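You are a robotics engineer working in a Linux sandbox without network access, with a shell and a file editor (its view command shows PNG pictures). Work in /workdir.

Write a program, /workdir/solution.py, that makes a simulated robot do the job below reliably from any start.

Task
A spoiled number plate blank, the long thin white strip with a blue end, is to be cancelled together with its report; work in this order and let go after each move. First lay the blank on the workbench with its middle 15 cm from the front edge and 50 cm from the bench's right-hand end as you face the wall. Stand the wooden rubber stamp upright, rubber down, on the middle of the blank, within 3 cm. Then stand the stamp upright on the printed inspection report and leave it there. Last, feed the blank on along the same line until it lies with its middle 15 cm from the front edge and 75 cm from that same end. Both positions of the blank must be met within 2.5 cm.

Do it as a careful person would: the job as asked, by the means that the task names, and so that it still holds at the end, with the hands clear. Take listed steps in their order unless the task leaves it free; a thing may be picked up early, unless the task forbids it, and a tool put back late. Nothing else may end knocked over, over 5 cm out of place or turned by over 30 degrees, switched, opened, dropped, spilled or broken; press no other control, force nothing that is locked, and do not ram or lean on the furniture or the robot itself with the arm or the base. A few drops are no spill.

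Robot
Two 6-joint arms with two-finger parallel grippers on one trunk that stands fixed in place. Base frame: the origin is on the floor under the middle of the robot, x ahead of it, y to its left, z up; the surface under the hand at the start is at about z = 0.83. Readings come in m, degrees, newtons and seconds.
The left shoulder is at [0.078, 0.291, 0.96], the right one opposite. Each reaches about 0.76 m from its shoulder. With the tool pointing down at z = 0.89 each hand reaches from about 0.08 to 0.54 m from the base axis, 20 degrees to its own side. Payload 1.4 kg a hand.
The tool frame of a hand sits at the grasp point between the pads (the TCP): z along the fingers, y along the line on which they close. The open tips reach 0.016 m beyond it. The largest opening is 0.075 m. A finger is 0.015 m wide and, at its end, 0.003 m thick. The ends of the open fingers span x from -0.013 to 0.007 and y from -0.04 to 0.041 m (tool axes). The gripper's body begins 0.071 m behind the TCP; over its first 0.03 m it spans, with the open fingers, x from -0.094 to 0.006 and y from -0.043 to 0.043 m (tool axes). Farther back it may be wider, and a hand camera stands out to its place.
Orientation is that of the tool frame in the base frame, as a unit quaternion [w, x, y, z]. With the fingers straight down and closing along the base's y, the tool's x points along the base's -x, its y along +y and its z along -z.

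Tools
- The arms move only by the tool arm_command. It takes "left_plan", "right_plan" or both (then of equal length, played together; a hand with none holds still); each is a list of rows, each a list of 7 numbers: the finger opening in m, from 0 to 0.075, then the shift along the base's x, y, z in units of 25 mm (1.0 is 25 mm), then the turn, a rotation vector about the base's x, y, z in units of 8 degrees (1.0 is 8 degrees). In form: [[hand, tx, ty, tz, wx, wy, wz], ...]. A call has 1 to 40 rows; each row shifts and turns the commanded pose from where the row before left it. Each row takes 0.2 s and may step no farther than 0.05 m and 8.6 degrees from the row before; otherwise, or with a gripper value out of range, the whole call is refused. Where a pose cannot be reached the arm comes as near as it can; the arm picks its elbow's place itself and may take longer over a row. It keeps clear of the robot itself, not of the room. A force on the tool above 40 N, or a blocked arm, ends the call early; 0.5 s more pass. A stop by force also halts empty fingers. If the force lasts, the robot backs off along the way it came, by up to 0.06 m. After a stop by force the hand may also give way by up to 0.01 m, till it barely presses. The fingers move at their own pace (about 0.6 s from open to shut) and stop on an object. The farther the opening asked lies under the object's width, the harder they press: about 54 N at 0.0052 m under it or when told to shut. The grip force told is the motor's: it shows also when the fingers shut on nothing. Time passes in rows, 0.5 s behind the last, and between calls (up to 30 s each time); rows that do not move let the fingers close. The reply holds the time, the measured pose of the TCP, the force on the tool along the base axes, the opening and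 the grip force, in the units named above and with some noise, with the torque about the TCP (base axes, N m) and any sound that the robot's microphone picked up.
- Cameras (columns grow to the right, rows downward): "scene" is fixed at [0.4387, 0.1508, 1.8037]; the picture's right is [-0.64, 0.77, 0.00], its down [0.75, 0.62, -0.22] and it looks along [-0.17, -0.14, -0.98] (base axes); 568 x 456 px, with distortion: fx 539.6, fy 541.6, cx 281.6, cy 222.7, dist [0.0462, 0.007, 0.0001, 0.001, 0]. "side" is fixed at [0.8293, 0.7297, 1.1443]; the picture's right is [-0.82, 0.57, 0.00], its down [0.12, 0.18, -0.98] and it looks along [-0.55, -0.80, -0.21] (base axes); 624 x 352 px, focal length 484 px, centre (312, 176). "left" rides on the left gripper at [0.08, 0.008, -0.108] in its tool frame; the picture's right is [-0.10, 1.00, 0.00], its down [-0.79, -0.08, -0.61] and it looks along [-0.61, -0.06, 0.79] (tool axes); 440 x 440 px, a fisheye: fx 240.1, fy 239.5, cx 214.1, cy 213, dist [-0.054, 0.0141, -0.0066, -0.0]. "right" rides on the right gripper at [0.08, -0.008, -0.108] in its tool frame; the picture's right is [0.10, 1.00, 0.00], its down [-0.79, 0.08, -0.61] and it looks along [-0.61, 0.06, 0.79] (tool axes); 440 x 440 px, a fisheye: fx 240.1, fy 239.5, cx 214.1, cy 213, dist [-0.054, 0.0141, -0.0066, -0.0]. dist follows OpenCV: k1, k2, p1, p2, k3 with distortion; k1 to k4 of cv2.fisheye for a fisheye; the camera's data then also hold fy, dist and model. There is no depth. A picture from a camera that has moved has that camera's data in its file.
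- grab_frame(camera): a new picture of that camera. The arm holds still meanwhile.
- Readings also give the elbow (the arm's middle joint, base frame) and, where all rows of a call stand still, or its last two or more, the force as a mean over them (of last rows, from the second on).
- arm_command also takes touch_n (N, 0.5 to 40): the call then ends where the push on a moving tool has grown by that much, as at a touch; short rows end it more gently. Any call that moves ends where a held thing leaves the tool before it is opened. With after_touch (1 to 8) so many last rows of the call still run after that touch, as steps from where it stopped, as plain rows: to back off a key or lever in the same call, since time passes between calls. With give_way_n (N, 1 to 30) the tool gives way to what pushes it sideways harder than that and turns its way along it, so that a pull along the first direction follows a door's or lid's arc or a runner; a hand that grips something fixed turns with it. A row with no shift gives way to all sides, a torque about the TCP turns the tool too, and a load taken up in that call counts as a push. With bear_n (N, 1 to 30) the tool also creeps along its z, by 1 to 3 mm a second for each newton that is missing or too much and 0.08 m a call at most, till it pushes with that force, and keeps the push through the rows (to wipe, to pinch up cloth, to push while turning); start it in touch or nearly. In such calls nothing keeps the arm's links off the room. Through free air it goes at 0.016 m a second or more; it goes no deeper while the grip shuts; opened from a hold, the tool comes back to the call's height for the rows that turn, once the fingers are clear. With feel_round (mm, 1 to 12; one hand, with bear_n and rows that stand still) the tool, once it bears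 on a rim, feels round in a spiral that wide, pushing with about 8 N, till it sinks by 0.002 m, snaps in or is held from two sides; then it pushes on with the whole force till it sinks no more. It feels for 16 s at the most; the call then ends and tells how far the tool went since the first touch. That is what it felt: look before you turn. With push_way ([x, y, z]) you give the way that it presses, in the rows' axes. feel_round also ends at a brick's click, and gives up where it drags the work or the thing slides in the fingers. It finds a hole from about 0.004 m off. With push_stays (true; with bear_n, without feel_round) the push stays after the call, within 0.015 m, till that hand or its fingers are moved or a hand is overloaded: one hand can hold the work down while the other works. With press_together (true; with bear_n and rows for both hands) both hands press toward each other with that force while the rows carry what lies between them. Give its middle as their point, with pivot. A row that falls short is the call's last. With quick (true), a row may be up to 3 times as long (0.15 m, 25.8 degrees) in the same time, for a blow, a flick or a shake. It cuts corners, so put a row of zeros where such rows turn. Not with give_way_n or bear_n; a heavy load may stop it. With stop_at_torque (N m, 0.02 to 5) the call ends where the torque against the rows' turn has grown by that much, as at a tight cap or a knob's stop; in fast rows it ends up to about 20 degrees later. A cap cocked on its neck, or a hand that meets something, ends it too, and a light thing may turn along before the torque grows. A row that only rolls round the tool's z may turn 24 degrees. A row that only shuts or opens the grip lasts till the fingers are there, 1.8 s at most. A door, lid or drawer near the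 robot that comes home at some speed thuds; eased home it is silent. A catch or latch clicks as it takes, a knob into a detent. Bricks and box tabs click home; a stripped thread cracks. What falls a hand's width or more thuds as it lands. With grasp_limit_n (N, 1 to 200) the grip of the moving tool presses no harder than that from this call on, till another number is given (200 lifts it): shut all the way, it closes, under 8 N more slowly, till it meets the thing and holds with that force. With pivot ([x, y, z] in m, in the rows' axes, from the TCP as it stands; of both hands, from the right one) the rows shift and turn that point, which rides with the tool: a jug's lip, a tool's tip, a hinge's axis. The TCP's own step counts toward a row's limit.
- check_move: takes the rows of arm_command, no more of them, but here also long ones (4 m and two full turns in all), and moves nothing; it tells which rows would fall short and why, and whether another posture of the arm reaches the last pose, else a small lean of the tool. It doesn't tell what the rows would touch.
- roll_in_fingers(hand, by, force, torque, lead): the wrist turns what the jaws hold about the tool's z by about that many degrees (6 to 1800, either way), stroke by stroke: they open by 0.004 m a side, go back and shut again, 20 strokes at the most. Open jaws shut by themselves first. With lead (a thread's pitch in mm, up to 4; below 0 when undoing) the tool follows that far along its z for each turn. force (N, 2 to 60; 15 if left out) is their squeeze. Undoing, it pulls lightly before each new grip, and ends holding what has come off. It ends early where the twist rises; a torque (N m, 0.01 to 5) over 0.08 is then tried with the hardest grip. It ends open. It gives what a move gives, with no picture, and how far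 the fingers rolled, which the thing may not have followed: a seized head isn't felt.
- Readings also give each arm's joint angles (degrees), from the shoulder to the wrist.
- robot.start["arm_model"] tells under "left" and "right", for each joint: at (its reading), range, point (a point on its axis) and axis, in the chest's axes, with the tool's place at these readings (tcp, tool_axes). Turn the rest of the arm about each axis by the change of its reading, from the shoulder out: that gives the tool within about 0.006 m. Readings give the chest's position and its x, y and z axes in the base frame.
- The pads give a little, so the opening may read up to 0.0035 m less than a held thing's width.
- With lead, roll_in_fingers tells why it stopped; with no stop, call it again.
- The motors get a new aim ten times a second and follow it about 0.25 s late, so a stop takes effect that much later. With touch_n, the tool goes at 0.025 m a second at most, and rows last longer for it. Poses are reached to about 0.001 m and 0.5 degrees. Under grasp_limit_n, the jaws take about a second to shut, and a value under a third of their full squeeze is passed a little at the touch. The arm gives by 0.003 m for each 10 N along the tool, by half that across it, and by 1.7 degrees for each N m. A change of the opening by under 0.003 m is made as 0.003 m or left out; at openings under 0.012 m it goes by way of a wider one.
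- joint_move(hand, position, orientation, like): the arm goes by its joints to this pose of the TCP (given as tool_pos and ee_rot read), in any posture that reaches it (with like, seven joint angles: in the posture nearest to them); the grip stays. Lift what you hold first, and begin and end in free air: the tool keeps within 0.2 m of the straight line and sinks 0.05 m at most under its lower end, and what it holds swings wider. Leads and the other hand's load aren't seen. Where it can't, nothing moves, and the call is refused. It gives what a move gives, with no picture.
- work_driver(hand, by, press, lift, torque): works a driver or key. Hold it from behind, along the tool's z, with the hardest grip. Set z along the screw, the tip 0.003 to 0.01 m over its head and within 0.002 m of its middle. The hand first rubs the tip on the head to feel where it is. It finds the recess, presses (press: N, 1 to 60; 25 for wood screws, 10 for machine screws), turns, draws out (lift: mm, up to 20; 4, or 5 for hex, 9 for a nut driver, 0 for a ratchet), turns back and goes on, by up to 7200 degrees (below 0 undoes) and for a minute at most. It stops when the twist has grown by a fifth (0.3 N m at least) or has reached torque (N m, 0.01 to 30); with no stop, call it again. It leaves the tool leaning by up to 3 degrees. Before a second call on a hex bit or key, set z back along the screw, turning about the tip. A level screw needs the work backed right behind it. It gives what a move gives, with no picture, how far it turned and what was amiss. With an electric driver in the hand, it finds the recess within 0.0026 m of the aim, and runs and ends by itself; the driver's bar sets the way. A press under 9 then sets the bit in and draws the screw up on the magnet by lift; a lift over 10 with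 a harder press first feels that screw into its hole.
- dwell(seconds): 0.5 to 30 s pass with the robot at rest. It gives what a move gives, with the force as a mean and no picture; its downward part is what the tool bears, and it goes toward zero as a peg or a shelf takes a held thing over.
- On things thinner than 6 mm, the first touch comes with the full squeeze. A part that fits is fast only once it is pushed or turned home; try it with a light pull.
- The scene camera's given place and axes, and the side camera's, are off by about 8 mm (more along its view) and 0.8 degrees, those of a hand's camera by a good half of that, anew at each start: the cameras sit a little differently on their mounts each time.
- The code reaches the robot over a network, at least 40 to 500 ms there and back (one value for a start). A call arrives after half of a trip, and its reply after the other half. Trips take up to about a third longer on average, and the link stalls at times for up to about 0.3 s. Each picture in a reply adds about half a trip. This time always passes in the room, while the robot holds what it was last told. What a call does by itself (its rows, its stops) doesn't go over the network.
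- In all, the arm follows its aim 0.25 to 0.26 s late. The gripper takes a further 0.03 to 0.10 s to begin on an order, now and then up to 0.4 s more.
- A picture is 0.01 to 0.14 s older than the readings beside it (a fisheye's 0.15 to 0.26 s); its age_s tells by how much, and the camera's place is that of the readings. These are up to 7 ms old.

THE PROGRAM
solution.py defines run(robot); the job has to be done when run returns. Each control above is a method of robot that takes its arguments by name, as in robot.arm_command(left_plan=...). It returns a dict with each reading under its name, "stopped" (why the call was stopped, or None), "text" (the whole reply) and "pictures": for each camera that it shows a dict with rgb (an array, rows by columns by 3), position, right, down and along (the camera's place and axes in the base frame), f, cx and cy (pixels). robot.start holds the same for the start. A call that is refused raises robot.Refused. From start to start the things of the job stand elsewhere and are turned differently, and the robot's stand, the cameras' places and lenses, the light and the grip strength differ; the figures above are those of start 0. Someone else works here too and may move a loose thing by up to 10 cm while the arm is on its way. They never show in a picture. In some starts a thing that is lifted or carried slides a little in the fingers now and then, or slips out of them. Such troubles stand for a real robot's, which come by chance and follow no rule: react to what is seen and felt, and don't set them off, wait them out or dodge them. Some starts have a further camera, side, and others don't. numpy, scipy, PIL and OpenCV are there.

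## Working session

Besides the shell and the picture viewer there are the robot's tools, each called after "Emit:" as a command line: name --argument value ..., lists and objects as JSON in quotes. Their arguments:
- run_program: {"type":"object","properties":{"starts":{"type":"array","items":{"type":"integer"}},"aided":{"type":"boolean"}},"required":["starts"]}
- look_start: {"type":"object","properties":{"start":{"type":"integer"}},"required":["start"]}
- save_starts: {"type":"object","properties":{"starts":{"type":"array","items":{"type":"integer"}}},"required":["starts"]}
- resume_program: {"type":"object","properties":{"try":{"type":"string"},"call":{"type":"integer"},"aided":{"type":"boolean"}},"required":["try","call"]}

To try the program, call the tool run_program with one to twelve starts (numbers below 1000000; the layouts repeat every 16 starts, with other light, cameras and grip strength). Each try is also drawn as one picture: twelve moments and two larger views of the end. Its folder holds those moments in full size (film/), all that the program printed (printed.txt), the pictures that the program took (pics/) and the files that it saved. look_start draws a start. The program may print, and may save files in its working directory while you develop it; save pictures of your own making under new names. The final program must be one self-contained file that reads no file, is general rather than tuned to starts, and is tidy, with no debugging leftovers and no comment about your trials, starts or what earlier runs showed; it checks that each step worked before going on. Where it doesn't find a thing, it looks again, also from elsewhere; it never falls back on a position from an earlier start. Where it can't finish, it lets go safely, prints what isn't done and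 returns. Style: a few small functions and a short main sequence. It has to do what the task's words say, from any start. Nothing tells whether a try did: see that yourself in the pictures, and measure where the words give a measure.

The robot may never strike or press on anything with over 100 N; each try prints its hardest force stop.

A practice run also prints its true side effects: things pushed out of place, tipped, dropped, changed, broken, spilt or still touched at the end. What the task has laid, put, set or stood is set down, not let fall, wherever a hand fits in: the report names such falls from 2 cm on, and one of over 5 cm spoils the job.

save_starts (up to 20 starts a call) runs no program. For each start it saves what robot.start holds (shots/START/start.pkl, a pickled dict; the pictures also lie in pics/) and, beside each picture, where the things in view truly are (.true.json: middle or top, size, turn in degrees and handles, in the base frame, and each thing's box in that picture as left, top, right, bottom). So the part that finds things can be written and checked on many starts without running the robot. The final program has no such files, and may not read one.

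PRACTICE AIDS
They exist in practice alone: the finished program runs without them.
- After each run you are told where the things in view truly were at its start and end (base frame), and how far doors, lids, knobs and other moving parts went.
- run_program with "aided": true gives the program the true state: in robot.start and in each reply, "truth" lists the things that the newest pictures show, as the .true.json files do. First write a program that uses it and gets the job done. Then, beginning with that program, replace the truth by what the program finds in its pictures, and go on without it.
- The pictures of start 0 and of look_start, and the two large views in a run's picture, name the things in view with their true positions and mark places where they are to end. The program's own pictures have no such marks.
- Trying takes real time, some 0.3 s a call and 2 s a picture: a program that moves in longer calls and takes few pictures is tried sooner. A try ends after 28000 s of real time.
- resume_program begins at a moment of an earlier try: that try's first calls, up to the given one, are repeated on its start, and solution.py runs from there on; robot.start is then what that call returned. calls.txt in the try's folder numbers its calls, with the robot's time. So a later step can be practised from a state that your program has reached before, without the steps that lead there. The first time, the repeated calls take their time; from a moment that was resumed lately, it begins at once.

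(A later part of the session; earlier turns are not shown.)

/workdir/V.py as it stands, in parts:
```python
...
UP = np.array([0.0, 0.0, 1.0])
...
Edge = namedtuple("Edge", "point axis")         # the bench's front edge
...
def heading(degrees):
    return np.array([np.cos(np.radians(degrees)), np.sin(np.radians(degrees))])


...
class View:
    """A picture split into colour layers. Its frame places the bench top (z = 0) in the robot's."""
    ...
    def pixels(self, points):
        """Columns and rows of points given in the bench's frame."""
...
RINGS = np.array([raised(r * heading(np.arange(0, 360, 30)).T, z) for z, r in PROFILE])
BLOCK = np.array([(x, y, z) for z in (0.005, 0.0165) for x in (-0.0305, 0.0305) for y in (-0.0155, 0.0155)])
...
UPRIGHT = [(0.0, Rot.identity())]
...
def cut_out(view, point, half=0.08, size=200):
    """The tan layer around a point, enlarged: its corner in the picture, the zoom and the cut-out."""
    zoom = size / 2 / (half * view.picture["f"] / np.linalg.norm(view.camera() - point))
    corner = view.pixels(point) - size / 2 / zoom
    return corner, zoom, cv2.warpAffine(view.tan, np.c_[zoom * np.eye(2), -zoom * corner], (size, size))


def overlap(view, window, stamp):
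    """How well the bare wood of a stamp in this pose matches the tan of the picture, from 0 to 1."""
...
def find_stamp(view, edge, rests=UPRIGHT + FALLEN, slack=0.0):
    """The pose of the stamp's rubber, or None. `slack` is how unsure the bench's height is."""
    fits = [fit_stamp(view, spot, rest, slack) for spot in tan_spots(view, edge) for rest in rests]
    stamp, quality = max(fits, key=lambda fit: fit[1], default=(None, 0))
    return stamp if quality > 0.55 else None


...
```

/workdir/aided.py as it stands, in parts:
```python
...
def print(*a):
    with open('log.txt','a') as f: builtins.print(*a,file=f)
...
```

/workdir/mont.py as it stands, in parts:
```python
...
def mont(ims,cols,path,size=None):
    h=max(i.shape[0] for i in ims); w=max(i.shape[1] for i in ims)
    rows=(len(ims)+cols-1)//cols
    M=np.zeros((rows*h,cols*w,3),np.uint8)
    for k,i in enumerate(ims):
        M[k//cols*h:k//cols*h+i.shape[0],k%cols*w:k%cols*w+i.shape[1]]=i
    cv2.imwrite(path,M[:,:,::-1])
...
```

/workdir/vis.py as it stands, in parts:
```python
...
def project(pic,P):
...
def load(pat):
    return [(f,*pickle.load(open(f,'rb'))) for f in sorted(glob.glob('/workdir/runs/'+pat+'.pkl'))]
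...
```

```bash
cd /workdir && cat part_stamp.py part_motion.py && cat dev_tail.py && cat solution.py && cat summ.sh
```

```text
# ---------------------------------------------------------------- the stamp in pictures

KNOB = 0.062                                    # height of the knob's widest part
PROFILE = [(0.0165, 0.007), (0.041, 0.007), (0.056, 0.0135), (0.060, 0.0143), (0.065, 0.0143),
           (0.072, 0.012), (0.078, 0.0)]        # height and radius of the handle
RINGS = np.array([raised(r * heading(np.arange(0, 360, 30)).T, z) for z, r in PROFILE])
BLOCK = np.array([(x, y, z) for z in (0.005, 0.0165) for x in (-0.0305, 0.0305) for y in (-0.0155, 0.0155)])
LABEL = np.array([(x, 0.0155, z) for z in (0.003, 0.016) for x in (-0.026, 0.026)])
RED_BAND = 4
# The ways it can rest: the height of its rubber's middle, and its tilt.
UPRIGHT = [(0.0, Rot.identity())]
FALLEN = [(0.016, Rot.from_euler("x", 90, degrees=True)), (0.016, Rot.from_euler("x", -90, degrees=True)),
          (0.031, Rot.from_euler("y", 107, degrees=True))]


def cut_out(view, point, half=0.08, size=200):
    """The tan layer around a point, enlarged: its corner in the picture, the zoom and the cut-out."""
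    zoom = size / 2 / (half * view.picture["f"] / np.linalg.norm(view.camera() - point))
    corner = view.pixels(point) - size / 2 / zoom
    return corner, zoom, cv2.warpAffine(view.tan, np.c_[zoom * np.eye(2), -zoom * corner], (size, size))


def overlap(view, window, stamp):
    """How well the bare wood of a stamp in this pose matches the tan of the picture, from 0 to 1."""
    corner, zoom, tan = window
    eye = stamp.turn.inv().apply(view.camera() - stamp.place)
    parts = [(BLOCK, 1)] + [(LABEL, 0)] * int(eye[1] > LABEL[0, 1])
    parts += [(RINGS[i:i + 2].reshape(-1, 3), int(i != RED_BAND)) for i in range(len(RINGS) - 1)]
    pixels = (view.pixels(stamp.place + stamp.turn.apply(np.vstack([p for p, _ in parts]))) - corner) * zoom
    drawn = np.zeros(tan.shape, np.uint8)
    for (_, bare), points in zip(parts, np.split(pixels, np.cumsum([len(p) for p, _ in parts]))):
        cv2.fillConvexPoly(drawn, cv2.convexHull(np.int32(points * 16)), bare, shift=4)
    shared = tan[drawn > 0].sum()
    return shared / (tan.sum() + np.count_nonzero(drawn) - shared + 1)


def fit_stamp(view, middle, rest, slack):
    """The best pose near `middle` for one way of resting, and its overlap."""
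    window, (height, tilt) = cut_out(view, middle), rest

    def pose(x):
        turn = Rot.from_rotvec(0.4 * x[3] * UP) * tilt
        place = middle + 0.01 * x[:3] - turn.apply(0.03 * UP)
        return Pose(raised(place, height + slack * x[2]), turn)

    def improve(x, spread):
        simplex = x + spread * np.vstack([np.zeros(4), np.eye(4)])
        return minimize(lambda x: 0.005 * x[2] ** 2 - overlap(view, window, pose(x)), x, method="Nelder-Mead",
                        options=dict(initial_simplex=simplex, xatol=0.05, fatol=0.003))

    best = min((improve(np.r_[0, 0, 0, yaw / 0.4], 1) for yaw in np.arange(4) * np.pi / 2), key=lambda r: r.fun)
    best = improve(improve(best.x, 0.6).x, 0.3)
    return pose(best.x), -best.fun


def tan_spots(view, edge):
    """Points over the bench where the picture shows a tan patch of about the stamp's size."""
    patches = cv2.dilate(np.uint8(view.tan > 0.5), np.ones((5, 5)))
    _, _, stats, centres = cv2.connectedComponentsWithStats(patches)
    spots = raised(GRID[on_bench(edge, GRID)], 0.03)
    pixels = view.pixels(spots)
    for area, centre in zip(stats[1:, cv2.CC_STAT_AREA], centres[1:]):
        if area > 120:
            misses = np.linalg.norm(pixels - centre, axis=1)
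            spot = spots[misses.argmin()]
            scale = view.picture["f"] / np.linalg.norm(view.camera() - spot)
            if misses.min() < CELL * scale and 0.0008 < area / scale ** 2 < 0.008:
                yield spot


def find_stamp(view, edge, rests=UPRIGHT + FALLEN, slack=0.0):
    """The pose of the stamp's rubber, or None. `slack` is how unsure the bench's height is."""
    fits = [fit_stamp(view, spot, rest, slack) for spot in tan_spots(view, edge) for rest in rests]
    stamp, quality = max(fits, key=lambda fit: fit[1], default=(None, 0))
    return stamp if quality > 0.55 else None


# ---------------------------------------------------------------- arms

HANDS = {"left": 1, "right": -1}                # the side that each hand is on
OPEN, NARROW = 0.075, 0.015
LENS, TIP, WRIST = np.array([[0.08, 0, -0.108], [0.005, 0, 0.016], [-0.045, 0, -0.24]])     # tool axes
ARM = 0.516                                     # shoulder to wrist, stretched out
CLEAR = TOP + 0.14                              # the hands travel this high, or higher
STEEPEST = 58                                   # leaning more, the camera would meet the bench


class Unfinished(Exception):
    """A step of the job could not be done."""


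def shoulder(hand):
    return np.array([0.06, 0.3 * HANDS[hand], 0.96])


def pointing(yaw, lean):
    """Fingers down, then swung forward by `lean` degrees in the direction `yaw`."""
    return Rot.from_euler("ZYZ", [yaw, 180 - lean, 0], degrees=True)


def reaching(hand, place, lean):
    return Pose(place, pointing(angle(place - shoulder(hand)), lean))


def lean_of(pose):
    return np.degrees(np.arccos(np.clip(-pose.turn.apply(UP)[2], -1, 1)))


def easy(hand, pose, stretch=0.475):
    """Whether the elbow stays bent in this pose, and the wrist short of its stop."""
    wrist = pose.place + pose.turn.apply(WRIST) - shoulder(hand)
    out = (np.linalg.norm(wrist[:2]) - 0.02, wrist[2])
    forearm = angle(out) - np.degrees(np.arccos(min(1, np.hypot(*out) / ARM)))
    return np.hypot(*out) < stretch and forearm < lean_of(pose) + 6


def first_easy(hand, poses):
    return next((pose for pose in poses if easy(hand, pose)), poses[-1])


def least_lean(hand, places, lowest, most):
    return next((a for a in range(lowest, most) if all(easy(hand, reaching(hand, p, a)) for p in places)), most)


def aloft(hand, pose):
    """The pose at travelling height, leaning as much more as the arm needs up there."""
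    place = raised(pose.place, max(pose.place[2], CLEAR))
    extras = np.arange(0, max(1, STEEPEST - lean_of(pose)), 4)
    return first_easy(hand, [Pose(place, pose.turn * Rot.from_euler("y", -a, degrees=True)) for a in extras])


def shifted(pose, shift):
    return Pose(pose.place + shift, pose.turn)


def backed_off(pose):
    return shifted(pose, 0.03 * UP - pose.turn.apply([0, 0, 0.06]))


def lens_at(place, yaw, lean):
    turn = pointing(yaw, lean)
    return Pose(place - turn.apply(LENS), turn)


def parked(hand, ahead=0.27, aside=0.48, yaw=30):
    return Pose(np.array([ahead, aside * HANDS[hand], 1.03]), pointing(yaw * HANDS[hand], 25))


class Rig:
    """The robot, with the pose and the opening that each hand was last told to take."""

    def __init__(self, robot):
        self.robot, self.reply, self.scene_frame = robot, robot.start, None
        self.aim = {hand: self.pose(hand) for hand in HANDS}
        self.opening = dict.fromkeys(HANDS, OPEN)

    def pose(self, hand):
        turn = Rot.from_quat(np.roll(self.reply[hand + "_ee_rot"], -1))
        return Pose(np.array(self.reply[hand + "_tool_pos"]), turn)

    def view(self, camera):
        picture = self.robot.grab_frame(camera=camera)["pictures"][camera]
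        return View(picture, self.scene_frame if camera == "scene" else None)

    def row(self, hand, start, stop, count=1):
        shift, turn = stop.place - start.place, (stop.turn * start.turn.inv()).as_rotvec(degrees=True)
        return [self.opening[hand], *(shift / count / 0.025).tolist(), *(turn / count / 8).tolist()]

    def can_reach(self, hand, poses):
        rows = [self.row(hand, a, b) for a, b in zip([self.aim[hand], *poses], poses)]
        return "fall short" not in self.robot.check_move(**{hand + "_plan": rows})["text"]

    def move(self, goals, step=0.03):
        """Take the hands straight to their goals, by `step` a row. Tells whether they got through."""
        whole = [self.row(hand, self.aim[hand], goal) for hand, goal in goals.items()]
        count = max(max(np.linalg.norm(r[1:4]) * 0.025 / step, np.linalg.norm(r[4:]) * 8 / 7) for r in whole)
        count = min(int(count) + 1, 40)
        self.reply = self.robot.arm_command(**{
            hand + "_plan": [self.row(hand, self.aim[hand], goal, count)] * count for hand, goal in goals.items()})
        through = not self.reply["stopped"] and "out of reach" not in self.reply["text"]
        self.aim.update(goals if through else {hand: self.pose(hand) for hand in goals})
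        return through

    def travel(self, goals):
        """Go up, across and down to the goals, clear of the things on the bench."""
        low = {hand: aloft(hand, self.aim[hand]) for hand in goals if self.aim[hand].place[2] < CLEAR - 0.02}
        if low:
            self.move(low)
        high = {hand: aloft(hand, goal) for hand, goal in goals.items()}
        if not self.move(high, 0.04) and not all([self.move({hand: high[hand]}, 0.04) for hand in high]):
            return False
        low = {hand: goal for hand, goal in goals.items() if goal.place[2] < CLEAR}
        return not low or self.move(low)

    def settle(self, hand, goal, step=0.01):
        """Move, then make up for the friction that leaves the arm a little short."""
        aim = goal
        for _ in range(5):
            if not self.move({hand: aim}, step):
                return False
            miss = goal.place - self.pose(hand).place
            if np.linalg.norm(miss) < 0.003:
                break
            aim = shifted(aim, 0.8 * miss)
        return True

    def lower(self, hands, lag):
        """Go down until the bench holds each hand back from its aim by `lag`."""
        for _ in range(12):
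            missing = {hand: lag - (self.pose(hand).place - self.aim[hand].place)[2] for hand in hands}
            goals = {hand: shifted(self.aim[hand], -rest * UP) for hand, rest in missing.items() if rest > 0.002}
            if not goals:
                return True
            if not self.move(goals, 0.005):
                break
        return False

    def grip(self, hand, opening):
        """Open or shut the fingers, and tell how far apart they end."""
        self.opening[hand] = opening
        self.reply = self.robot.arm_command(**{hand + "_plan": [[opening] + [0] * 6]}, grasp_limit_n=35)
        return self.reply[hand + "_grip_width"]

    def release(self, hand):
        """Open the fingers and draw them back."""
        self.grip(hand, OPEN)
        self.move({hand: backed_off(Pose(self.pose(hand).place, self.aim[hand].turn))}, 0.02)

    def park(self, *where):
        goals = {hand: parked(hand, *where) for hand in HANDS}
        if any(np.linalg.norm(goal.place - self.aim[hand].place) > 0.001 for hand, goal in goals.items()):
            self.travel(goals)


def other(hand):
    return "left" if hand == "right" else "right"


# ---------------------------------------------------------------- looking

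def look_at(rig, hand, xy, height):
    """A hand camera's view of a place on the bench, with the other hand out of the way."""
    yaw = angle(xy - shoulder(hand)[:2])
    poses = [lens_at(raised(xy - heading(yaw) * height * np.tan(np.radians(lean + 12)), TOP + height), yaw, lean)
             for lean in range(15, 50, 2)]
    rig.travel({hand: first_easy(hand, poses), other(hand): parked(other(hand))})
    return rig.view(hand)


def search(rig, name, finder):
    """Look for a thing with the fixed camera, the arms parked in two ways, then with the hands."""
    def views():
        for where in ((), (0.15, 0.56, 65)):
            rig.park(*where)
            yield rig.view("scene")
        for ahead, aside in ((0.45, 0.1), (0.6, 0.1), (0.5, 0.4)):
            for hand, side in HANDS.items():
                yield look_at(rig, hand, np.array([ahead, aside * side]), 0.3)

    for view in views():
        found = finder(view)
        if found is not None:
            return found
    raise Unfinished(f"the {name} is nowhere to be seen")


def locate(rig, edge, size):
    return search(rig, "blank" if size == BLANK else "report", lambda view: find_rect(view, size, edge))


def measure_front(rig):
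    """The bench's front edge, after the blank's known length has set the fixed camera's scale."""
    edge = search(rig, "bench's front edge", front_edge)
    rig.park()
    view = rig.view("scene")
    blank = find_rect(view, BLANK, edge)
    scaled = blank and align(view, blank, BLANK, height=0.015)
    if scaled:
        rig.scene_frame = scaled.frame
        edge = front_edge(scaled) or edge
    return edge


def measure_end(rig, edge):
    """The front edge, now given from the bench's right-hand end, as measured from the blank."""
    for aside, height, yaw, lean in ((0.34, 0.35, 0, 25), (0.4, 0.32, -10, 18), (0.48, 0.26, -25, 12)):
        blank = locate(rig, edge, BLANK)
        above = edge.point + edge.axis * (-aside - edge.point[1])
        rig.travel({"right": lens_at(raised(above - [0.03, 0], TOP + height), yaw, lean), "left": parked("left")})
        view = register(rig.view("right"), blank, BLANK)
        corner = view and right_corner(view, edge)
        if corner is not None:
            return Edge(corner, edge.axis)
    raise Unfinished("the bench's right-hand end is nowhere to be seen")


# ---------------------------------------------------------------- sliding the blank

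SPREAD = 0.17                                   # the fingertips press this far from the blank's middle
HOVER = 0.07                                    # they take a last look from this high
PRESS = 0.018                                   # and are aimed this far under where they rest


def touch_blank(rig, blank, goal):
    """Set the fingertips of both hands on the blank. False if it isn't where it was seen."""
    spots, touches = {}, {}
    for hand, side in HANDS.items():
        ends = [raised(rect.centre + side * SPREAD * rect.axis, TOP + 0.02) for rect in (blank, goal)]
        lean = least_lean(hand, [*ends, ends[0] + HOVER * UP], 15, 42)
        turn = reaching(hand, np.mean(ends, axis=0), lean).turn
        spots[hand], touches[hand] = raised(ends[0]), Pose(ends[0] - turn.apply(TIP), turn)
        rig.opening[hand] = NARROW
    if not rig.travel({hand: shifted(pose, HOVER * UP) for hand, pose in touches.items()}):
        return False
    for hand in HANDS:
        view = register(rig.view(hand), blank, BLANK)
        if view is None:
            return False
        touches[hand] = shifted(touches[hand], raised(view.in_robot(spots[hand]) - spots[hand]))
    return rig.move(touches) and rig.lower(HANDS, PRESS)


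def drag_blank(rig, blank, goal):
    """Move the pressing fingertips as the blank has to move to its goal."""
    def tip(hand):
        return rig.pose(hand).place + rig.pose(hand).turn.apply(TIP)

    way = goal.centre - blank.centre
    way += 0.005 * way / np.linalg.norm(way)    # the fingers bend before the blank follows
    ends = {hand: tip(hand) + raised(way + side * SPREAD * (goal.axis - blank.axis)) for hand, side in HANDS.items()}
    for _ in range(12):
        rest = {hand: raised(ends[hand] - tip(hand)) for hand in HANDS}
        most = max(map(np.linalg.norm, rest.values()))
        if most < 0.006 and np.linalg.norm(sum(rest.values())) < 0.006:
            break
        share = min(1, 0.08 / most) if most > 0.03 else 0.8
        goals = {hand: Pose(raised(aim.place + share * rest[hand], rig.pose(hand).place[2] - PRESS), aim.turn)
                 for hand, aim in rig.aim.items()}
        if not rig.move(goals, 0.012):
            break


def lift_off(rig):
    for rise, step in ((0.006, 0.008), (0.04, 0.015)):
        rig.move({hand: Pose(rig.pose(hand).place + rise * UP, rig.aim[hand].turn) for hand in HANDS}, step)
    rig.opening = dict.fromkeys(HANDS, OPEN)


def lay_blank(rig, edge, from_end, within=0.008):
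    """Slide the blank until its middle is seen at its place along the bench."""
    goal = Rect(edge.point + from_end * edge.axis + FROM_FRONT * across(edge.axis), edge.axis)
    for attempt in range(7):
        blank = locate(rig, edge, BLANK)
        if gap(blank.centre, goal.centre) < within + 0.002 * attempt and gap(blank.axis, goal.axis) < 0.1:
            return
        if touch_blank(rig, blank, goal):
            drag_blank(rig, blank, goal)
        lift_off(rig)
    raise Unfinished("the blank did not come to its place")


# ---------------------------------------------------------------- moving the stamp

LIFT = 0.02                                     # carried low, so that a slip does no harm


def carry_path(hand, knob, target, lean):
    """The hand's poses from over the knob toward the target, as far as it reaches with this lean."""
    corner = np.r_[target[0], knob[1] - 0.03, knob[2]] if knob[0] > target[0] + 0.03 and knob[1] > target[1] + 0.1 else knob
    for share in np.linspace(1, 0, 51):
        end = corner + share * (target - corner)
        if easy(hand, reaching(hand, end + LIFT * UP, lean), stretch=0.49):
            break
    return [reaching(hand, place + LIFT * UP, lean) for place in (knob, corner, end)]


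def choose_lean(rig, hand, knob, target):
    for lean in range(least_lean(hand, [knob, target], 35, STEEPEST), 10, -10):
        grasp = reaching(hand, knob, lean)
        if rig.can_reach(hand, [backed_off(grasp), grasp, *carry_path(hand, knob, target, lean)]):
            return lean
    return None


def carry_stamp(rig, edge, hand, stamp, target):
    """Take the stamp by its knob and stand it at the target, or as near as this hand gets."""
    stamp = find_stamp(look_at(rig, hand, stamp.place[:2], 0.24), edge, UPRIGHT, slack=0.005)
    if stamp is None:
        return
    knob = raised(stamp.place, TOP + KNOB)
    lean = choose_lean(rig, hand, knob, raised(target, knob[2]))
    if lean is None or not rig.travel({hand: backed_off(reaching(hand, knob, lean))}):
        return
    stamp = find_stamp(rig.view(hand), edge, UPRIGHT, slack=0.012)
    if stamp is None or gap(stamp.place, knob) > 0.03:
        return
    knob = stamp.place + (TOP + KNOB) * UP
    if rig.settle(hand, reaching(hand, knob, lean)) and 0.02 < rig.grip(hand, 0.0) < 0.04:
        over, corner, end = carry_path(hand, knob, raised(target, knob[2]), lean)
        if rig.settle(hand, over) and rig.move({hand: corner}, 0.015) and rig.settle(hand, end, 0.015):
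            rig.move({hand: shifted(rig.aim[hand], -LIFT * UP)}, 0.005)
        if rig.reply[hand + "_grip_width"] > 0.01:
            rig.lower([hand], 0.015)
    rig.release(hand)


def stand_stamp(rig, edge, size, within):
    """Move the stamp until it is seen upright near the middle of the blank or the report."""
    for attempt in range(7):
        rect = locate(rig, edge, size)
        stamp = search(rig, "stamp", lambda view: find_stamp(view, edge))
        if stamp.turn.apply(UP)[2] < 0.9:
            raise Unfinished("the stamp has fallen over")
        offset = np.array([rect.axis, across(rect.axis)]) @ (stamp.place[:2] - rect.centre)
        if np.linalg.norm(offset / within) < 1:
            return
        hand = "left" if stamp.place[1] > 0 else "right"
        view = register(look_at(rig, hand, rect.centre, 0.3), rect, size)
        if view:
            carry_stamp(rig, edge, hand, stamp, view.in_robot(raised(rect.centre)))
    raise Unfinished("the stamp did not come to its place")


# ---------------------------------------------------------------- the job

def run(robot):
    rig = Rig(robot)
    to_do = ["lay the blank at its first place", "stamp the blank", "stamp the report", "feed the blank on"]
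    try:
        edge = measure_end(rig, measure_front(rig))
        lay_blank(rig, edge, FIRST_FROM_END, within=0.04)
        edge = measure_end(rig, edge)           # closer to the end, the blank gives a better measure
        lay_blank(rig, edge, FIRST_FROM_END)
        to_do.pop(0)
        stand_stamp(rig, edge, BLANK, within=(0.02, 0.02))
        to_do.pop(0)
        stand_stamp(rig, edge, REPORT, within=(0.1, 0.065))
        to_do.pop(0)
        lay_blank(rig, edge, LAST_FROM_END)
        print("Done.")
    except (Unfinished, robot.Refused) as reason:
        print(f"Stopped because {reason}. Not done: {', '.join(to_do)}.")
    rig.park()


# ---- development logging
import pickle, builtins, time
np.set_printoptions(suppress=True, precision=4, linewidth=200)
_T = {}; _n = [0]
def _log(*a):
    with open('log.txt', 'a') as f: builtins.print(*a, file=f)
def _truth(rep):
    for t in rep.get('truth') or []:
        o = _T.get(t['name'])
        if o and 'centre' in t and t['name'] not in ('socket', 'spanner') and (np.linalg.norm(np.subtract(t['centre'], o['centre'])) > 0.005 or abs(t.get('tilt', 0) - o.get('tilt', 0)) > 3):
            _log('      TRUE', t['name'], t['centre'], t.get('yaw'), t.get('tilt'))
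        _T[t['name']] = t
def _short(x):
    if isinstance(x, Pose): return f"Pose({x.place},{x.turn.as_euler('ZYX', degrees=True).round()})"
    if isinstance(x, (Rect, Edge)): return f"{type(x).__name__}({x[0]},{angle(x[1]):.1f})"
    if isinstance(x, View): return 'View'
    if isinstance(x, Rig) or callable(x): return ''
    return str(x)
class _Robot:
    def __init__(s, r): s.r = r; s.start = r.start; s.Refused = r.Refused; _truth(r.start)
    def __getattr__(s, name):
        def call(**k):
            rep = getattr(s.r, name)(**k); _truth(rep)
            if name == 'grab_frame':
                pickle.dump((rep['pictures'][k['camera']], dict(_T), {}), open(f"p{_n[0]:02d}_{k['camera']}.pkl", 'wb')); _log('  PIC', _n[0], k['camera']); _n[0] += 1
            if name == 'check_move': _log('  check', rep['text'][:200])
            for line in rep.get('text', '').splitlines():
                if name != 'check_move' and any(w in line for w in ('reach', 'short', 'sound', 'clear')): _log('  !!', line[:200])
            return rep
        return call
_move = Rig.move
def _m(s, goals, step=0.03):
    ok = _move(s, goals, step)
    for h, g in goals.items():
        _log('   ', h[0], s.reply['clock'], g.place, 'err', ((s.pose(h).place - g.place) * 1000).round(0), round(np.degrees((s.pose(h).turn * g.turn.inv()).magnitude()), 1), 'F', s.reply[h + '_wrist_force'], 'w', s.reply[h + '_grip_width'], s.reply['stopped'] or ('' if ok else 'SHORT'))
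    return ok
Rig.move = _m
def _wrap(name):
    f = globals()[name]
    def g(*a, **k):
        r = f(*a, **k)
        extra = ''
        if name == 'register' and r: extra = ((r.in_robot(raised(a[1].centre)) - raised(a[1].centre, TOP)) * 1000).round()
        if name == 'locate': extra = _T.get('plate blank' if a[2] == BLANK else 'report sheet', {}).get('centre', '')
        if name == 'find_stamp': extra = _T.get('rubber stamp', {}).get('centre', '')
        if name in ('lay_blank', 'stand_stamp') and _T:
            top = _T['workbench top']['top']; b = np.array(_T['plate blank']['centre'][:2])
            extra = f"RESULT blank from front/end {(b - [top[0] - 0.365, top[1] - 0.8]).round(3)} stamp-blank {(_T['rubber stamp']['centre'][:2] - b).round(3)} stamp-report {np.subtract(_T['rubber stamp']['centre'], _T['report sheet']['centre'])[:2].round(3)}"
        _log(name, '->', _short(r), extra)
        return r
    globals()[name] = g
for _name in ('measure_front', 'measure_end', 'locate', 'register', 'find_stamp', 'choose_lean', 'touch_blank', 'drag_blank', 'lay_blank', 'stand_stamp', 'carry_stamp'):
    _wrap(_name)
_run = run
def run(robot):
    _run(_Robot(robot))
import pickle
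def run(robot):
    def snap(n):
        r=robot.grab_frame(camera='right'); pickle.dump((r['pictures']['right'],{t['name']:t for t in r['truth']},{}),open(f'p{n:02d}_right.pkl','wb'))
        print([t for t in r['truth'] if t['name']=='rubber stamp'])
    print(robot.start['right_tool_pos'],robot.start['right_ee_rot']); snap(0)
    for n,w in enumerate([0.045,0.0]):
        r=robot.arm_command(right_plan=[[w,0,0,0,0,0,0]],grasp_limit_n=35); print(r['stopped'],r['right_grip_width'],r['right_tool_pos']); snap(n+1)
#!/bin/sh
for d in /workdir/runs/$1_start*; do echo "== $(basename $d) carries $(grep -c '^carry_stamp' $d/log.txt) drags $(grep -c '^drag_blank' $d/log.txt) $(tail -1 $d/printed.txt)"; grep -h "RESULT\|!!\|SHORT\|-> None $\|False\|left the\|force" $d/log.txt | grep -v "^carry_stamp\|^drag_blank" | sed 's/ -> None RESULT//; s/stamp-blank/s-b/; s/stamp-report/s-r/' | cut -c1-170; done
```

Emit:
resume_program --try "010_start21" --call 63 --aided true

```text
start 21: the program ran to its end; ended at 106 s after 5 calls; force stops 0; side effects: none; picture: runs/011_start21/film.png
truly, at the start (base frame, m): plate blank middle [0.494, -0.041, 0.831], turned -90.0 degrees; workbench top top [0.705, 0.1, 0.83], turned -90.0 degrees; rubber stamp middle [0.507, 0.326, 0.869], turned -90.0 degrees; report sheet middle [0.73, -0.12, 0.83], its own corners [[0.622, -0.267, 0.83], [0.832, -0.27, 0.831], [0.838, 0.026, 0.831], [0.628, 0.03, 0.83]], 100% lying open; workbench drawer lock middle [0.382, 0.172, 0.69], turned to 90.0 degrees (shut 0.0, open 90.0); pen middle [0.645, 0.15, 0.834], turned -85.0 degrees; workbench right drawer middle [0.56, -0.125, 0.654], slid to 0.0 (shut 0.0, open 0.44)
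truly, at the end (base frame, m): plate blank middle [0.494, -0.19, 0.831], turned -90.0 degrees; workbench top top [0.705, 0.1, 0.83], turned -90.0 degrees; rubber stamp middle [0.475, -0.212, 0.87], turned -149.0 degrees; report sheet middle [0.73, -0.12, 0.83], its own corners [[0.622, -0.267, 0.83], [0.832, -0.27, 0.831], [0.838, 0.026, 0.831], [0.628, 0.03, 0.83]], 100% lying open; car key middle [0.696, -0.333, 0.837], turned -10.0 degrees; workbench right drawer middle [0.56, -0.125, 0.654], slid to 0.0 (shut 0.0, open 0.44); computer power key middle [0.692, -0.445, 0.989], slid to -0.0 (shut 0.0, open 0.004); knee pad middle [0.17, 0.775, 0.855]; pen middle [0.645, 0.15, 0.834], turned -85.0 degrees; small computer middle [0.8, -0.445, 0.99], turned -90.0 degrees; socket middle [0.67, -0.57, 0.849], turned -90.0 degrees; sanitiser bottle middle [0.9, -0.06, 0.907], turned -90.0 degrees; sanitiser pump middle [0.889, -0.06, 1.015], slid to -0.0 (shut 0.0, open 0.013); spanner middle [0.102, 0.603, 0.644], turned -2.0 degrees; socket middle [0.73, -0.57, 0.849], turned -50.0 degrees; beaker middle [0.94, -0.22, 0.868], turned -90.0 degrees
truly, parts that move: workbench drawer lock turns from 0 (shut) to 90 (open) degrees: 90 at the start, 90 to 90 on the way, 90 at the end; workbench right drawer slides from 0 (shut) to 440 (open) mm: 0 at the start, 0 to 0 on the way, 0 at the end; computer power key slides from 0 (shut) to 4 (open) mm: -0 at the start, -0 to -0 on the way, -0 at the end; sanitiser pump slides from 0 (shut) to 13 (open) mm: -0 at the start, -0 to -0 on the way, -0 at the end; workbench left drawer slides from 0 (shut) to 440 (open) mm: 0 at the start, 0 to 0 on the way, 0 at the end; remote power key slides from 0 (shut) to 4 (open) mm: -0 at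 the start, -0 to -0 on the way, -0 at the end
[0.5002, -0.2012, 0.8915] [0.303, -0.101, 0.947, 0.033]
[{'name': 'rubber stamp', 'centre': [0.482, -0.213, 0.87], 'size': [0.062, 0.032, 0.078], 'yaw': -143.0, 'tilt': 0, 'foot_top_z': [0.831, 0.909], 'handles': [[0.482, -0.213, 0.892]]}]
None 0.0451 [0.4997, -0.2004, 0.8906]
[{'name': 'rubber stamp', 'centre': [0.482, -0.213, 0.87], 'size': [0.062, 0.032, 0.078], 'yaw': -143.0, 'tilt': 0, 'foot_top_z': [0.831, 0.909], 'handles': [[0.482, -0.213, 0.892]]}]
stopped in row 1 (right hand): the held thing left the tool; the commanded pose is now the measured one 0.0004 [0.506, -0.2003, 0.8939]
[{'name': 'rubber stamp', 'centre': [0.475, -0.212, 0.87], 'size': [0.062, 0.032, 0.078], 'yaw': -149.0, 'tilt': 0, 'foot_top_z': [0.831, 0.909], 'handles': [[0.475, -0.212, 0.892]]}]
```

```bash
cd /workdir && cat vis.py show.py mont.py && ls runs && sed -n 55,75p runs/010_start21/calls.txt | cut -c1-200
```

```text
import numpy as np, cv2, pickle, glob
def project(pic,P):
    d=np.asarray(P,float)-pic['position']; x,y,z=d@pic['right'],d@pic['down'],d@pic['along']
    k=np.r_[pic.get('dist',[]),np.zeros(5)]
    if pic.get('model')=='fisheye':
        r=np.hypot(x,y)+1e-9; t=np.arctan2(r,z); s=t*(1+k[0]*t**2+k[1]*t**4+k[2]*t**6+k[3]*t**8)/r
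        a,b,ok=x*s,y*s,t<1.2
    else:
        ok=z>0.05; z=np.maximum(z,0.05); x,y=x/z,y/z; q=x*x+y*y; s=1+k[0]*q+k[1]*q*q+k[4]*q**3
        a,b=x*s+2*k[2]*x*y+k[3]*(q+2*x*x),y*s+k[2]*(q+2*y*y)+2*k[3]*x*y
    return np.where(ok,pic['cx']+pic['f']*a,-9),np.where(ok,pic['cy']+pic.get('fy',pic['f'])*b,-9)
def load(pat):
    return [(f,*pickle.load(open(f,'rb'))) for f in sorted(glob.glob('/workdir/runs/'+pat+'.pkl'))]
def crop(pic,P,half,size=200):
    u,v=project(pic,P); r=half*pic['f']/np.linalg.norm(np.array(P)-pic['position']); s=size/2/r
    M=np.array([[s,0,size/2-s*u],[0,s,size/2-s*v]]); return cv2.warpAffine(pic['rgb'],M,(size,size),flags=cv2.INTER_CUBIC),M
def colours(pic):
    rgb=cv2.GaussianBlur(pic['rgb'].astype(np.float32),(0,0),0.7)+2
    r,g,b=rgb[...,0],rgb[...,1],rgb[...,2]
    sat=(r-b)/(r+b)
    brown=(sat>0.25)&(r>1.25*g)&(g>b)&(r>50)
    wood=np.median(rgb[brown],0); s0=np.median(sat[brown])
    pale=(np.abs(sat)<0.4*s0)&(g>1.7*wood[1])
    white=np.median(rgb[pale&(g>=np.percentile(g[pale],60))],0)
    n=np.cross(wood,white); n/=np.linalg.norm(n); n*=np.sign(n[1])
    yel=(rgb@n)/(np.linalg.norm(rgb,axis=2)+15)
    return wood,white,s0,sat,yel
import sys,pickle,glob,cv2,numpy as np
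from mont import mont
d=sys.argv[1]; cols=int(sys.argv[2]); ims=[]
for k in sys.argv[3:]:
    f=sorted(glob.glob(f'{d}/p{int(k):02d}_*.pkl'))[0]
    p=pickle.load(open(f,'rb')); p=p[0] if isinstance(p,tuple) else p
    im=p['rgb'].copy(); cv2.putText(im,f.split('/')[-1][:-4],(5,20),0,0.6,(255,255,0),2); ims.append(im)
mont(ims,cols,'/tmp/v.png')
import pickle,sys,numpy as np,cv2
def mont(ims,cols,path,size=None):
    h=max(i.shape[0] for i in ims); w=max(i.shape[1] for i in ims)
    rows=(len(ims)+cols-1)//cols
    M=np.zeros((rows*h,cols*w,3),np.uint8)
    for k,i in enumerate(ims):
        M[k//cols*h:k//cols*h+i.shape[0],k%cols*w:k%cols*w+i.shape[1]]=i
    cv2.imwrite(path,M[:,:,::-1])
if __name__=='__main__':
  for cam in ['scene','left','right']:
    for part in (0,1):
        ims=[]
        for s in range(part*8,part*8+8):
            d=pickle.load(open(f'shots/{s}/start.pkl','rb'))
            im=d['pictures'][cam]['rgb'].copy(); cv2.putText(im,str(s),(5,25),0,0.9,(255,255,0),2); ims.append(im)
        mont(ims,3 if cam=='scene' else 4,f'/tmp/m_{cam}{part}.png')
002_start0
003_start0
004_start6
005_start0
005_start1
005_start2
005_start3
005_start4
005_start5
005_start7
005_start8
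006_start10
006_start11
006_start12
006_start13
006_start14
006_start15
006_start9
008_start0
009_start16
009_start17
010_start18
010_start19
010_start20
010_start21
010_start22
010_start23
010_start24
010_start25
011_start21
55 90.3 s grab_frame
56 91.8 s arm_command
57 92.1 s grab_frame
58 92.8 s check_move
59 94.2 s arm_command
60 94.6 s grab_frame
61 97.7 s arm_command
62 98.8 s arm_command
63 99.8 s arm_command
64 103.5 s arm_command
65 105.7 s arm_command
66 107.5 s arm_command
67 110.2 s arm_command
68 110.6 s grab_frame
69 111.3 s grab_frame
70 114.3 s arm_command
71 114.7 s grab_frame
72 116.2 s arm_command
73 116.5 s grab_frame
74 117.2 s check_move
75 118.6 s arm_command
```

```bash
cd /workdir && python3 show.py runs/011_start21 3 0 1 2 && grep -n "" runs/010_start21/log.txt | sed -n 70,125p | cut -c1-210
```

```text
70:  PIC 13 left
71:register -> View [-20. -17.  12.]
72:    l 51.8 [0.4848 0.317  0.9901] err [ 2. -3.  1.] 0.6 F [-10.6, -0.2, -5.2] w 0.0747 
73:    r 51.8 [ 0.27 -0.48  1.03] err [1. 1. 2.] 0.4 F [1.5, -2.0, 2.4] w 0.0747 
74:  PIC 14 left
75:find_stamp -> Pose([ 0.5109  0.3182 -0.0027],[95.  0.  0.]) 
76:  check every row is in reach
77:choose_lean -> 57 
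78:    l 55.0 [0.4606 0.3162 0.97  ] err [ 2.  0. -3.] 0.5 F [6.9, 0.8, 2.0] w 0.0747 
79:    l 56.1 [0.4606 0.3162 0.9547] err [3. 0. 5.] 0.9 F [0.1, 0.0, 2.9] w 0.0747 
80:  PIC 15 left
81:find_stamp -> Pose([0.5108 0.3208 0.0019],[98.  0.  0.]) 
82:    l 59.3 [0.5108 0.3208 0.8939] err [-1. -1. -2.] 0.5 F [-3.7, -0.7, 3.6] w 0.0747 
83:    l 63.4 [0.5108 0.3208 0.9139] err [ -4.  -0. -12.] 1.5 F [0.7, -0.1, -2.2] w 0.03 
84:    l 64.4 [0.5137 0.3211 0.9234] err [ -3.   0. -11.] 1.4 F [-0.4, -0.2, -3.8] w 0.03 
85:    l 66.1 [0.4768 0.2908 0.9139] err [-1.  5. -7.] 1.1 F [7.3, 1.2, -1.7] w 0.03 
86:    l 73.8 [ 0.4768 -0.2122  0.9139] err [2. 4. 1.] 0.6 F [-6.3, 8.6, -0.9] w 0.03 
87:    l 74.8 [ 0.4755 -0.2153  0.9133] err [2. 5. 1.] 0.3 F [-5.7, 6.6, -1.7] w 0.03 
88:    l 76.7 [ 0.4755 -0.2153  0.8933] err [3. 4. 5.] 0.5 F [1.4, -1.6, 1.0] w 0.03 
89:    l 77.9 [ 0.4755 -0.2153  0.8838] err [ 5.  0. 14.] 1.6 F [-0.7, 1.4, 2.5] w 0.03 
90:    l 81.3 [ 0.4479 -0.1754  0.9564] err [ 4.  1. -7.] 0.1 F [5.6, -6.5, -0.3] w 0.0751 
91:carry_stamp -> None 
92:    l 85.8 [0.27 0.48 1.03] err [-2.  1. -4.] 0.5 F [-2.6, -3.4, -4.7] w 0.0751 
93:    r 85.8 [ 0.27 -0.48  1.03] err [1. 1. 2.] 0.4 F [2.4, -2.1, 3.4] w 0.0747 
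94:  PIC 16 scene
95:locate -> Rect([ 0.4964 -0.1955],90.5) 
96:  PIC 17 scene
97:find_stamp -> Pose([ 0.4867 -0.2186  0.    ],[40.  0.  0.]) 
98:    r 89.9 [ 0.4288 -0.2117  1.0539] err [ 4.  2. -1.] 0.9 F [0.3, 0.2, -0.3] w 0.0747 
99:    l 89.9 [0.27 0.48 1.03] err [-2.  1. -4.] 0.5 F [-1.6, -2.1, -2.9] w 0.0751 
100:  PIC 18 right
101:register -> View [13. 12.  6.]
102:    r 91.8 [ 0.4699 -0.2218  0.9864] err [-0.  5. -2.] 0.5 F [2.2, 2.3, 0.6] w 0.0747 
103:    l 91.8 [0.27 0.48 1.03] err [-2.  1. -4.] 0.5 F [-1.6, -3.5, -2.6] w 0.0751 
104:  PIC 19 right
105:find_stamp -> Pose([ 0.4958 -0.2077 -0.0028],[34.  0.  0.]) 
106:  check every row is in reach
107:choose_lean -> 35 
108:    r 94.2 [ 0.4621 -0.2148  0.9711] err [ 2.  0. -2.] 0.6 F [7.8, 0.4, 2.6] w 0.0747 
109:  PIC 20 right
110:find_stamp -> Pose([ 0.5004 -0.202   0.0007],[32.  0.  0.]) 
111:    r 97.7 [ 0.5004 -0.202   0.8927] err [ 1. -1.  5.] 0.6 F [-2.7, -0.1, 1.0] w 0.0747 
112:    r 98.8 [ 0.4994 -0.2015  0.8889] err [ 3. -0.  7.] 0.8 F [-0.2, -0.9, 2.0] w 0.0747 
113:    r 99.8 [ 0.4981 -0.2015  0.8866] err [2. 0. 5.] 0.6 F [0.6, -0.6, 1.8] w 0.0747 
114:    r 107.5 [ 0.471  -0.2077  0.9729] err [5. 2. 1.] 0.8 F [2.3, 1.3, -1.8] w 0.0747 
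115:carry_stamp -> None 
116:    l 110.2 [0.27 0.48 1.03] err [-2.  1. -4.] 0.5 F [0.0, -1.2, -1.2] w 0.0751 
117:    r 110.2 [ 0.27 -0.48  1.03] err [4. 2. 2.] 1.3 F [-2.4, 3.9, -4.4] w 0.0747 
118:  PIC 21 scene
119:locate -> Rect([ 0.4962 -0.1957],90.5) 
120:  PIC 22 scene
121:find_stamp -> Pose([ 0.4781 -0.2178  0.    ],[34.  0.  0.]) 
122:    r 114.3 [ 0.4287 -0.2119  1.0539] err [2. 0. 7.] 2.0 F [-7.7, -2.5, -6.4] w 0.0747 
123:    l 114.3 [0.27 0.48 1.03] err [-2.  1. -4.] 0.5 F [-0.7, -1.1, -1.0] w 0.0751 
124:  PIC 23 right
125:register -> View [14. 13.  6.]
```

View /tmp/v.png

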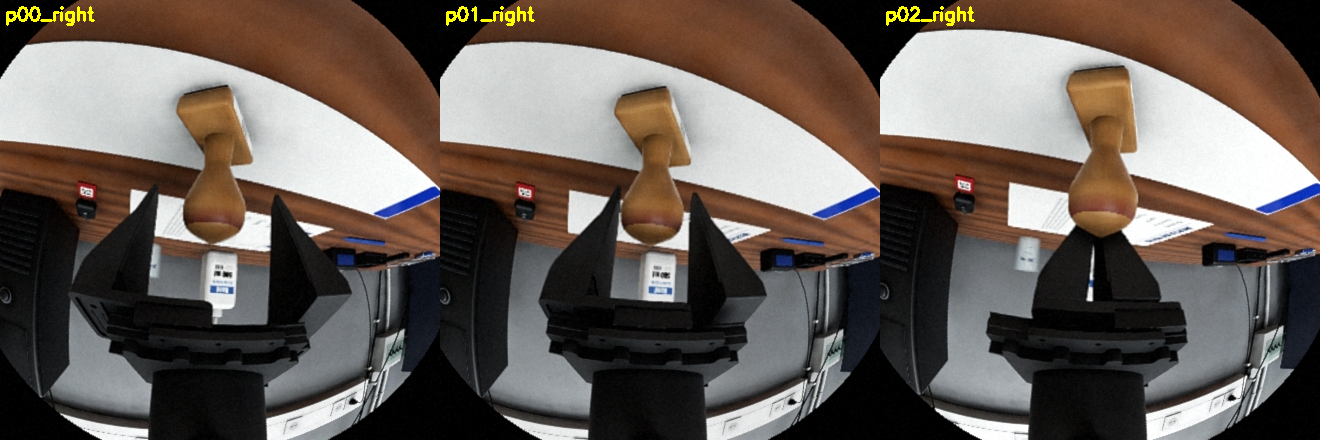

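```bash
cd /workdir && cat > /tmp/tips.py <<'EOF'
import pickle,numpy as np,cv2,sys
sys.path.insert(0,'/workdir')
from vis import project
from mont import mont
from scipy.spatial.transform import Rotation as Rot
np.set_printoptions(suppress=True,precision=4,linewidth=200)
ims=[]
for s in [16,17,18,19,20,21,22,23,24,25,26,27]:
    d=pickle.load(open(f'shots/{s}/start.pkl','rb'))
    for h in ('right',):
        pic=d['pictures'][h]; R=Rot.from_quat(np.roll(d[h+'_ee_rot'],-1)); p=np.array(d[h+'_tool_pos'])
        print(s,h,R.inv().apply(pic['position']-p),R.inv().apply(pic['along']),pic['f'],pic['cx'],pic['cy'],pic['rgb'].shape,d[h+'_grip_width'])
        im=cv2.resize(pic['rgb'][150:380,50:390],None,fx=1.3,fy=1.3,interpolation=cv2.INTER_CUBIC)
        for y in (-0.0375,0.0375):
            for x in (-0.013,0.007):
                u,v=project(pic,p+R.apply([x,y,0.016])); cv2.circle(im,(int((u-50)*1.3),int((v-150)*1.3)),2,(0,255,0) if x>0 else (255,0,0),-1)
        cv2.putText(im,str(s),(5,25),0,0.9,(255,255,0),2); ims.append(im)
mont(ims,4,'/tmp/v.png')
EOF
python3 /tmp/tips.py
```

```text
16 right [ 0.079  -0.0078 -0.1083] [-0.6096  0.0582  0.7905] 240.1 214.1 213.0 (440, 440, 3) 0.075
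17 right [ 0.0793 -0.0077 -0.1081] [-0.6092  0.0588  0.7909] 240.1 214.1 213.0 (440, 440, 3) 0.0749
18 right [ 0.079  -0.0077 -0.1085] [-0.6077  0.0597  0.7919] 240.1 214.1 213.0 (440, 440, 3) 0.0751
19 right [ 0.079  -0.0079 -0.1081] [-0.6109  0.0589  0.7895] 240.1 214.1 213.0 (440, 440, 3) 0.075
20 right [ 0.0791 -0.0078 -0.1084] [-0.6104  0.0588  0.7899] 240.1 214.1 213.0 (440, 440, 3) 0.075
21 right [ 0.079  -0.0075 -0.1083] [-0.609   0.06    0.7909] 240.1 214.1 213.0 (440, 440, 3) 0.0751
22 right [ 0.0794 -0.0079 -0.1086] [-0.6088  0.0608  0.791 ] 240.1 214.1 213.0 (440, 440, 3) 0.0751
23 right [ 0.0793 -0.0077 -0.1083] [-0.6093  0.0589  0.7907] 240.1 214.1 213.0 (440, 440, 3) 0.075
24 right [ 0.0792 -0.0077 -0.1082] [-0.6098  0.0591  0.7904] 240.1 214.1 213.0 (440, 440, 3) 0.075
25 right [ 0.079  -0.0078 -0.1085] [-0.6092  0.0584  0.7909] 240.1 214.1 213.0 (440, 440, 3) 0.075
26 right [ 0.0792 -0.0076 -0.1086] [-0.6097  0.0617  0.7902] 240.1 214.1 213.0 (440, 440, 3) 0.0749
27 right [ 0.0789 -0.0079 -0.1085] [-0.6084  0.0588  0.7915] 240.1 214.1 213.0 (440, 440, 3) 0.0749
```

View /tmp/v.png

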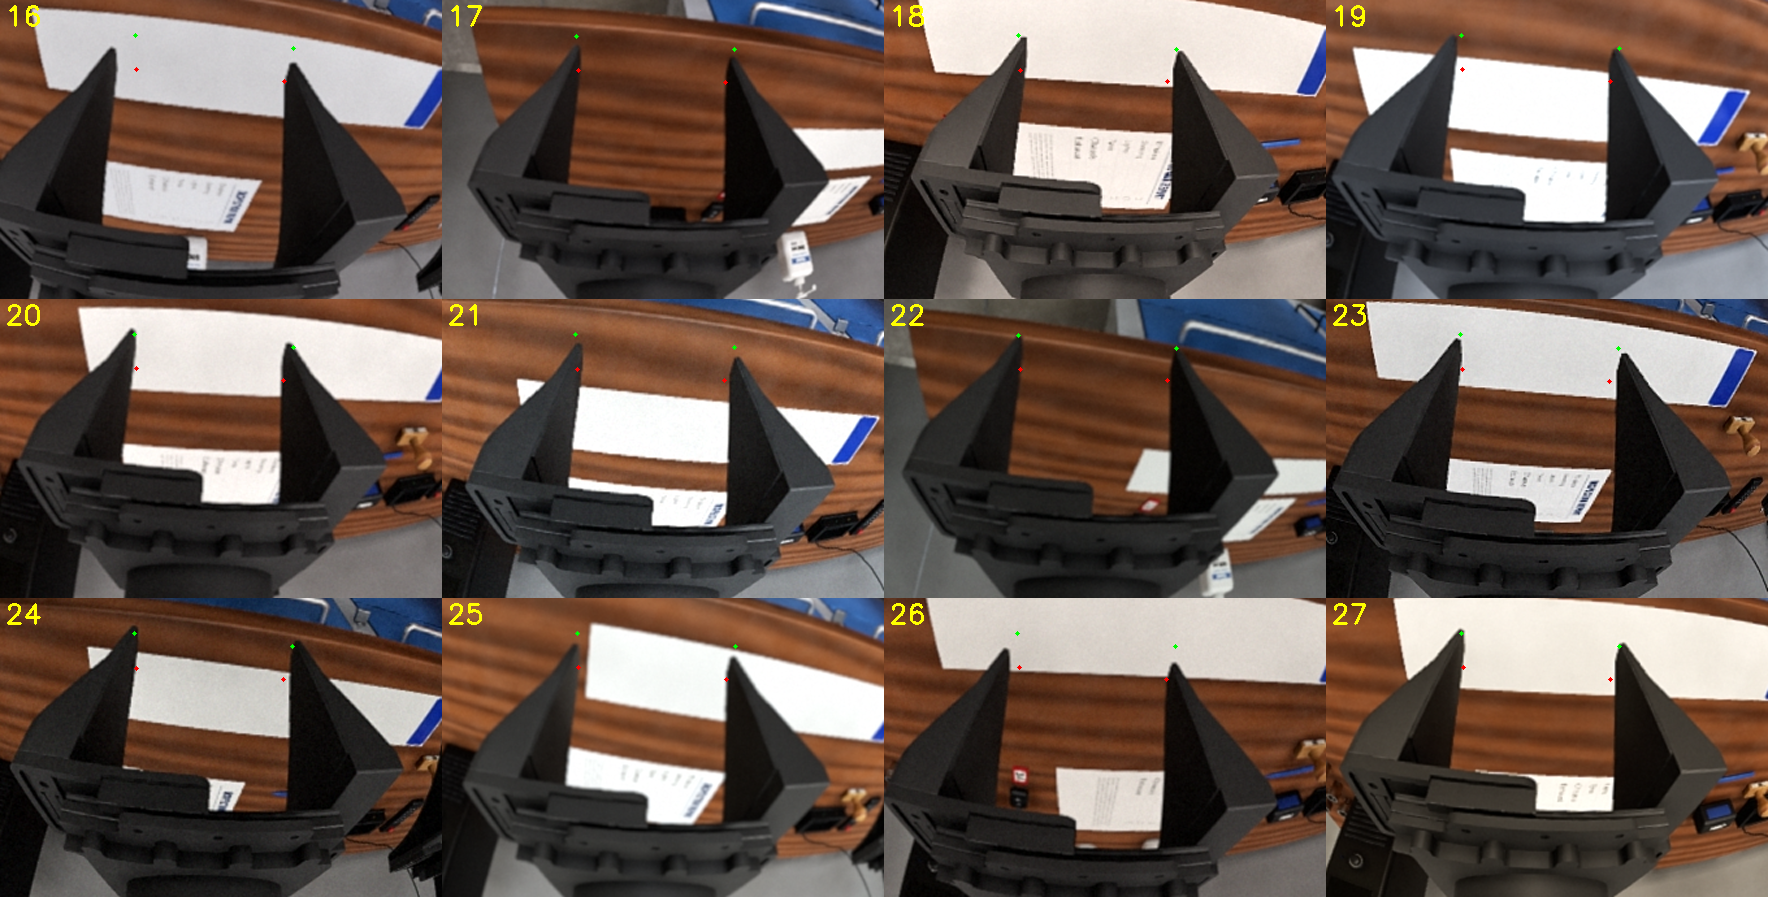

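```bash
cd /workdir && cat > /tmp/ov.py <<'EOF'
import pickle,numpy as np,cv2,sys
sys.path.insert(0,'/workdir')
from V import *
from mont import mont
np.set_printoptions(suppress=True,precision=4,linewidth=200)
edge=Edge(np.array([0.34,0]),heading(90))
ims=[]
for f in sys.argv[1:]:
    pic=pickle.load(open(f,'rb'))[0]; v=View(pic)
    for slack in (0.012,):
        s=find_stamp(v,edge,UPRIGHT,slack=slack)
        w=cut_out(v,s.place+0.03*UP)
        print(f,slack,s.place,overlap(v,w,s),pic['position'],pic['along'],pic.get('age_s'))
        corner,zoom,tan=w
        im=cv2.resize(cv2.warpAffine(pic['rgb'],np.c_[zoom*np.eye(2),-zoom*corner],(200,200)),None,fx=2,fy=2,interpolation=cv2.INTER_CUBIC)
        t=cv2.resize(np.uint8(np.dstack([tan]*3)*255),None,fx=2,fy=2)
        for P in [BLOCK]+[RINGS[i:i+2].reshape(-1,3) for i in range(len(RINGS)-1)]:
            px=((v.pixels(s.place+s.turn.apply(P))-corner)*zoom*2).astype(np.int32)
            for I in (im,t): cv2.polylines(I,[cv2.convexHull(px)],True,(0,255,0),1)
        ims+=[im,t]
mont(ims,4,'/tmp/v.png')
EOF
python3 /tmp/ov.py runs/010_start21/p19_right.pkl runs/010_start21/p20_right.pkl runs/011_start21/p00_right.pkl runs/010_start21/p15_left.pkl
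```

```text
runs/010_start21/p19_right.pkl 0.012 [ 0.5023 -0.2059 -0.0119] 0.8403396670590213 [ 0.3694 -0.2444  1.069 ] [ 0.7632  0.2112 -0.6107] 0.229
runs/010_start21/p20_right.pkl 0.012 [ 0.5004 -0.202   0.0007] 0.8501784196507001 [ 0.3411 -0.2471  1.0123] [ 0.9177  0.2509 -0.3082] 0.21
runs/011_start21/p00_right.pkl 0.012 [ 0.4924 -0.203   0.0045] 0.8639507397913792 [ 0.3775 -0.2359  0.934 ] [ 0.9205  0.262  -0.2898] 0.213
runs/010_start21/p15_left.pkl 0.012 [0.5108 0.3208 0.0019] 0.7931554562442531 [0.3286 0.3202 0.949 ] [ 0.9952 -0.0245  0.0942] 0.248
```

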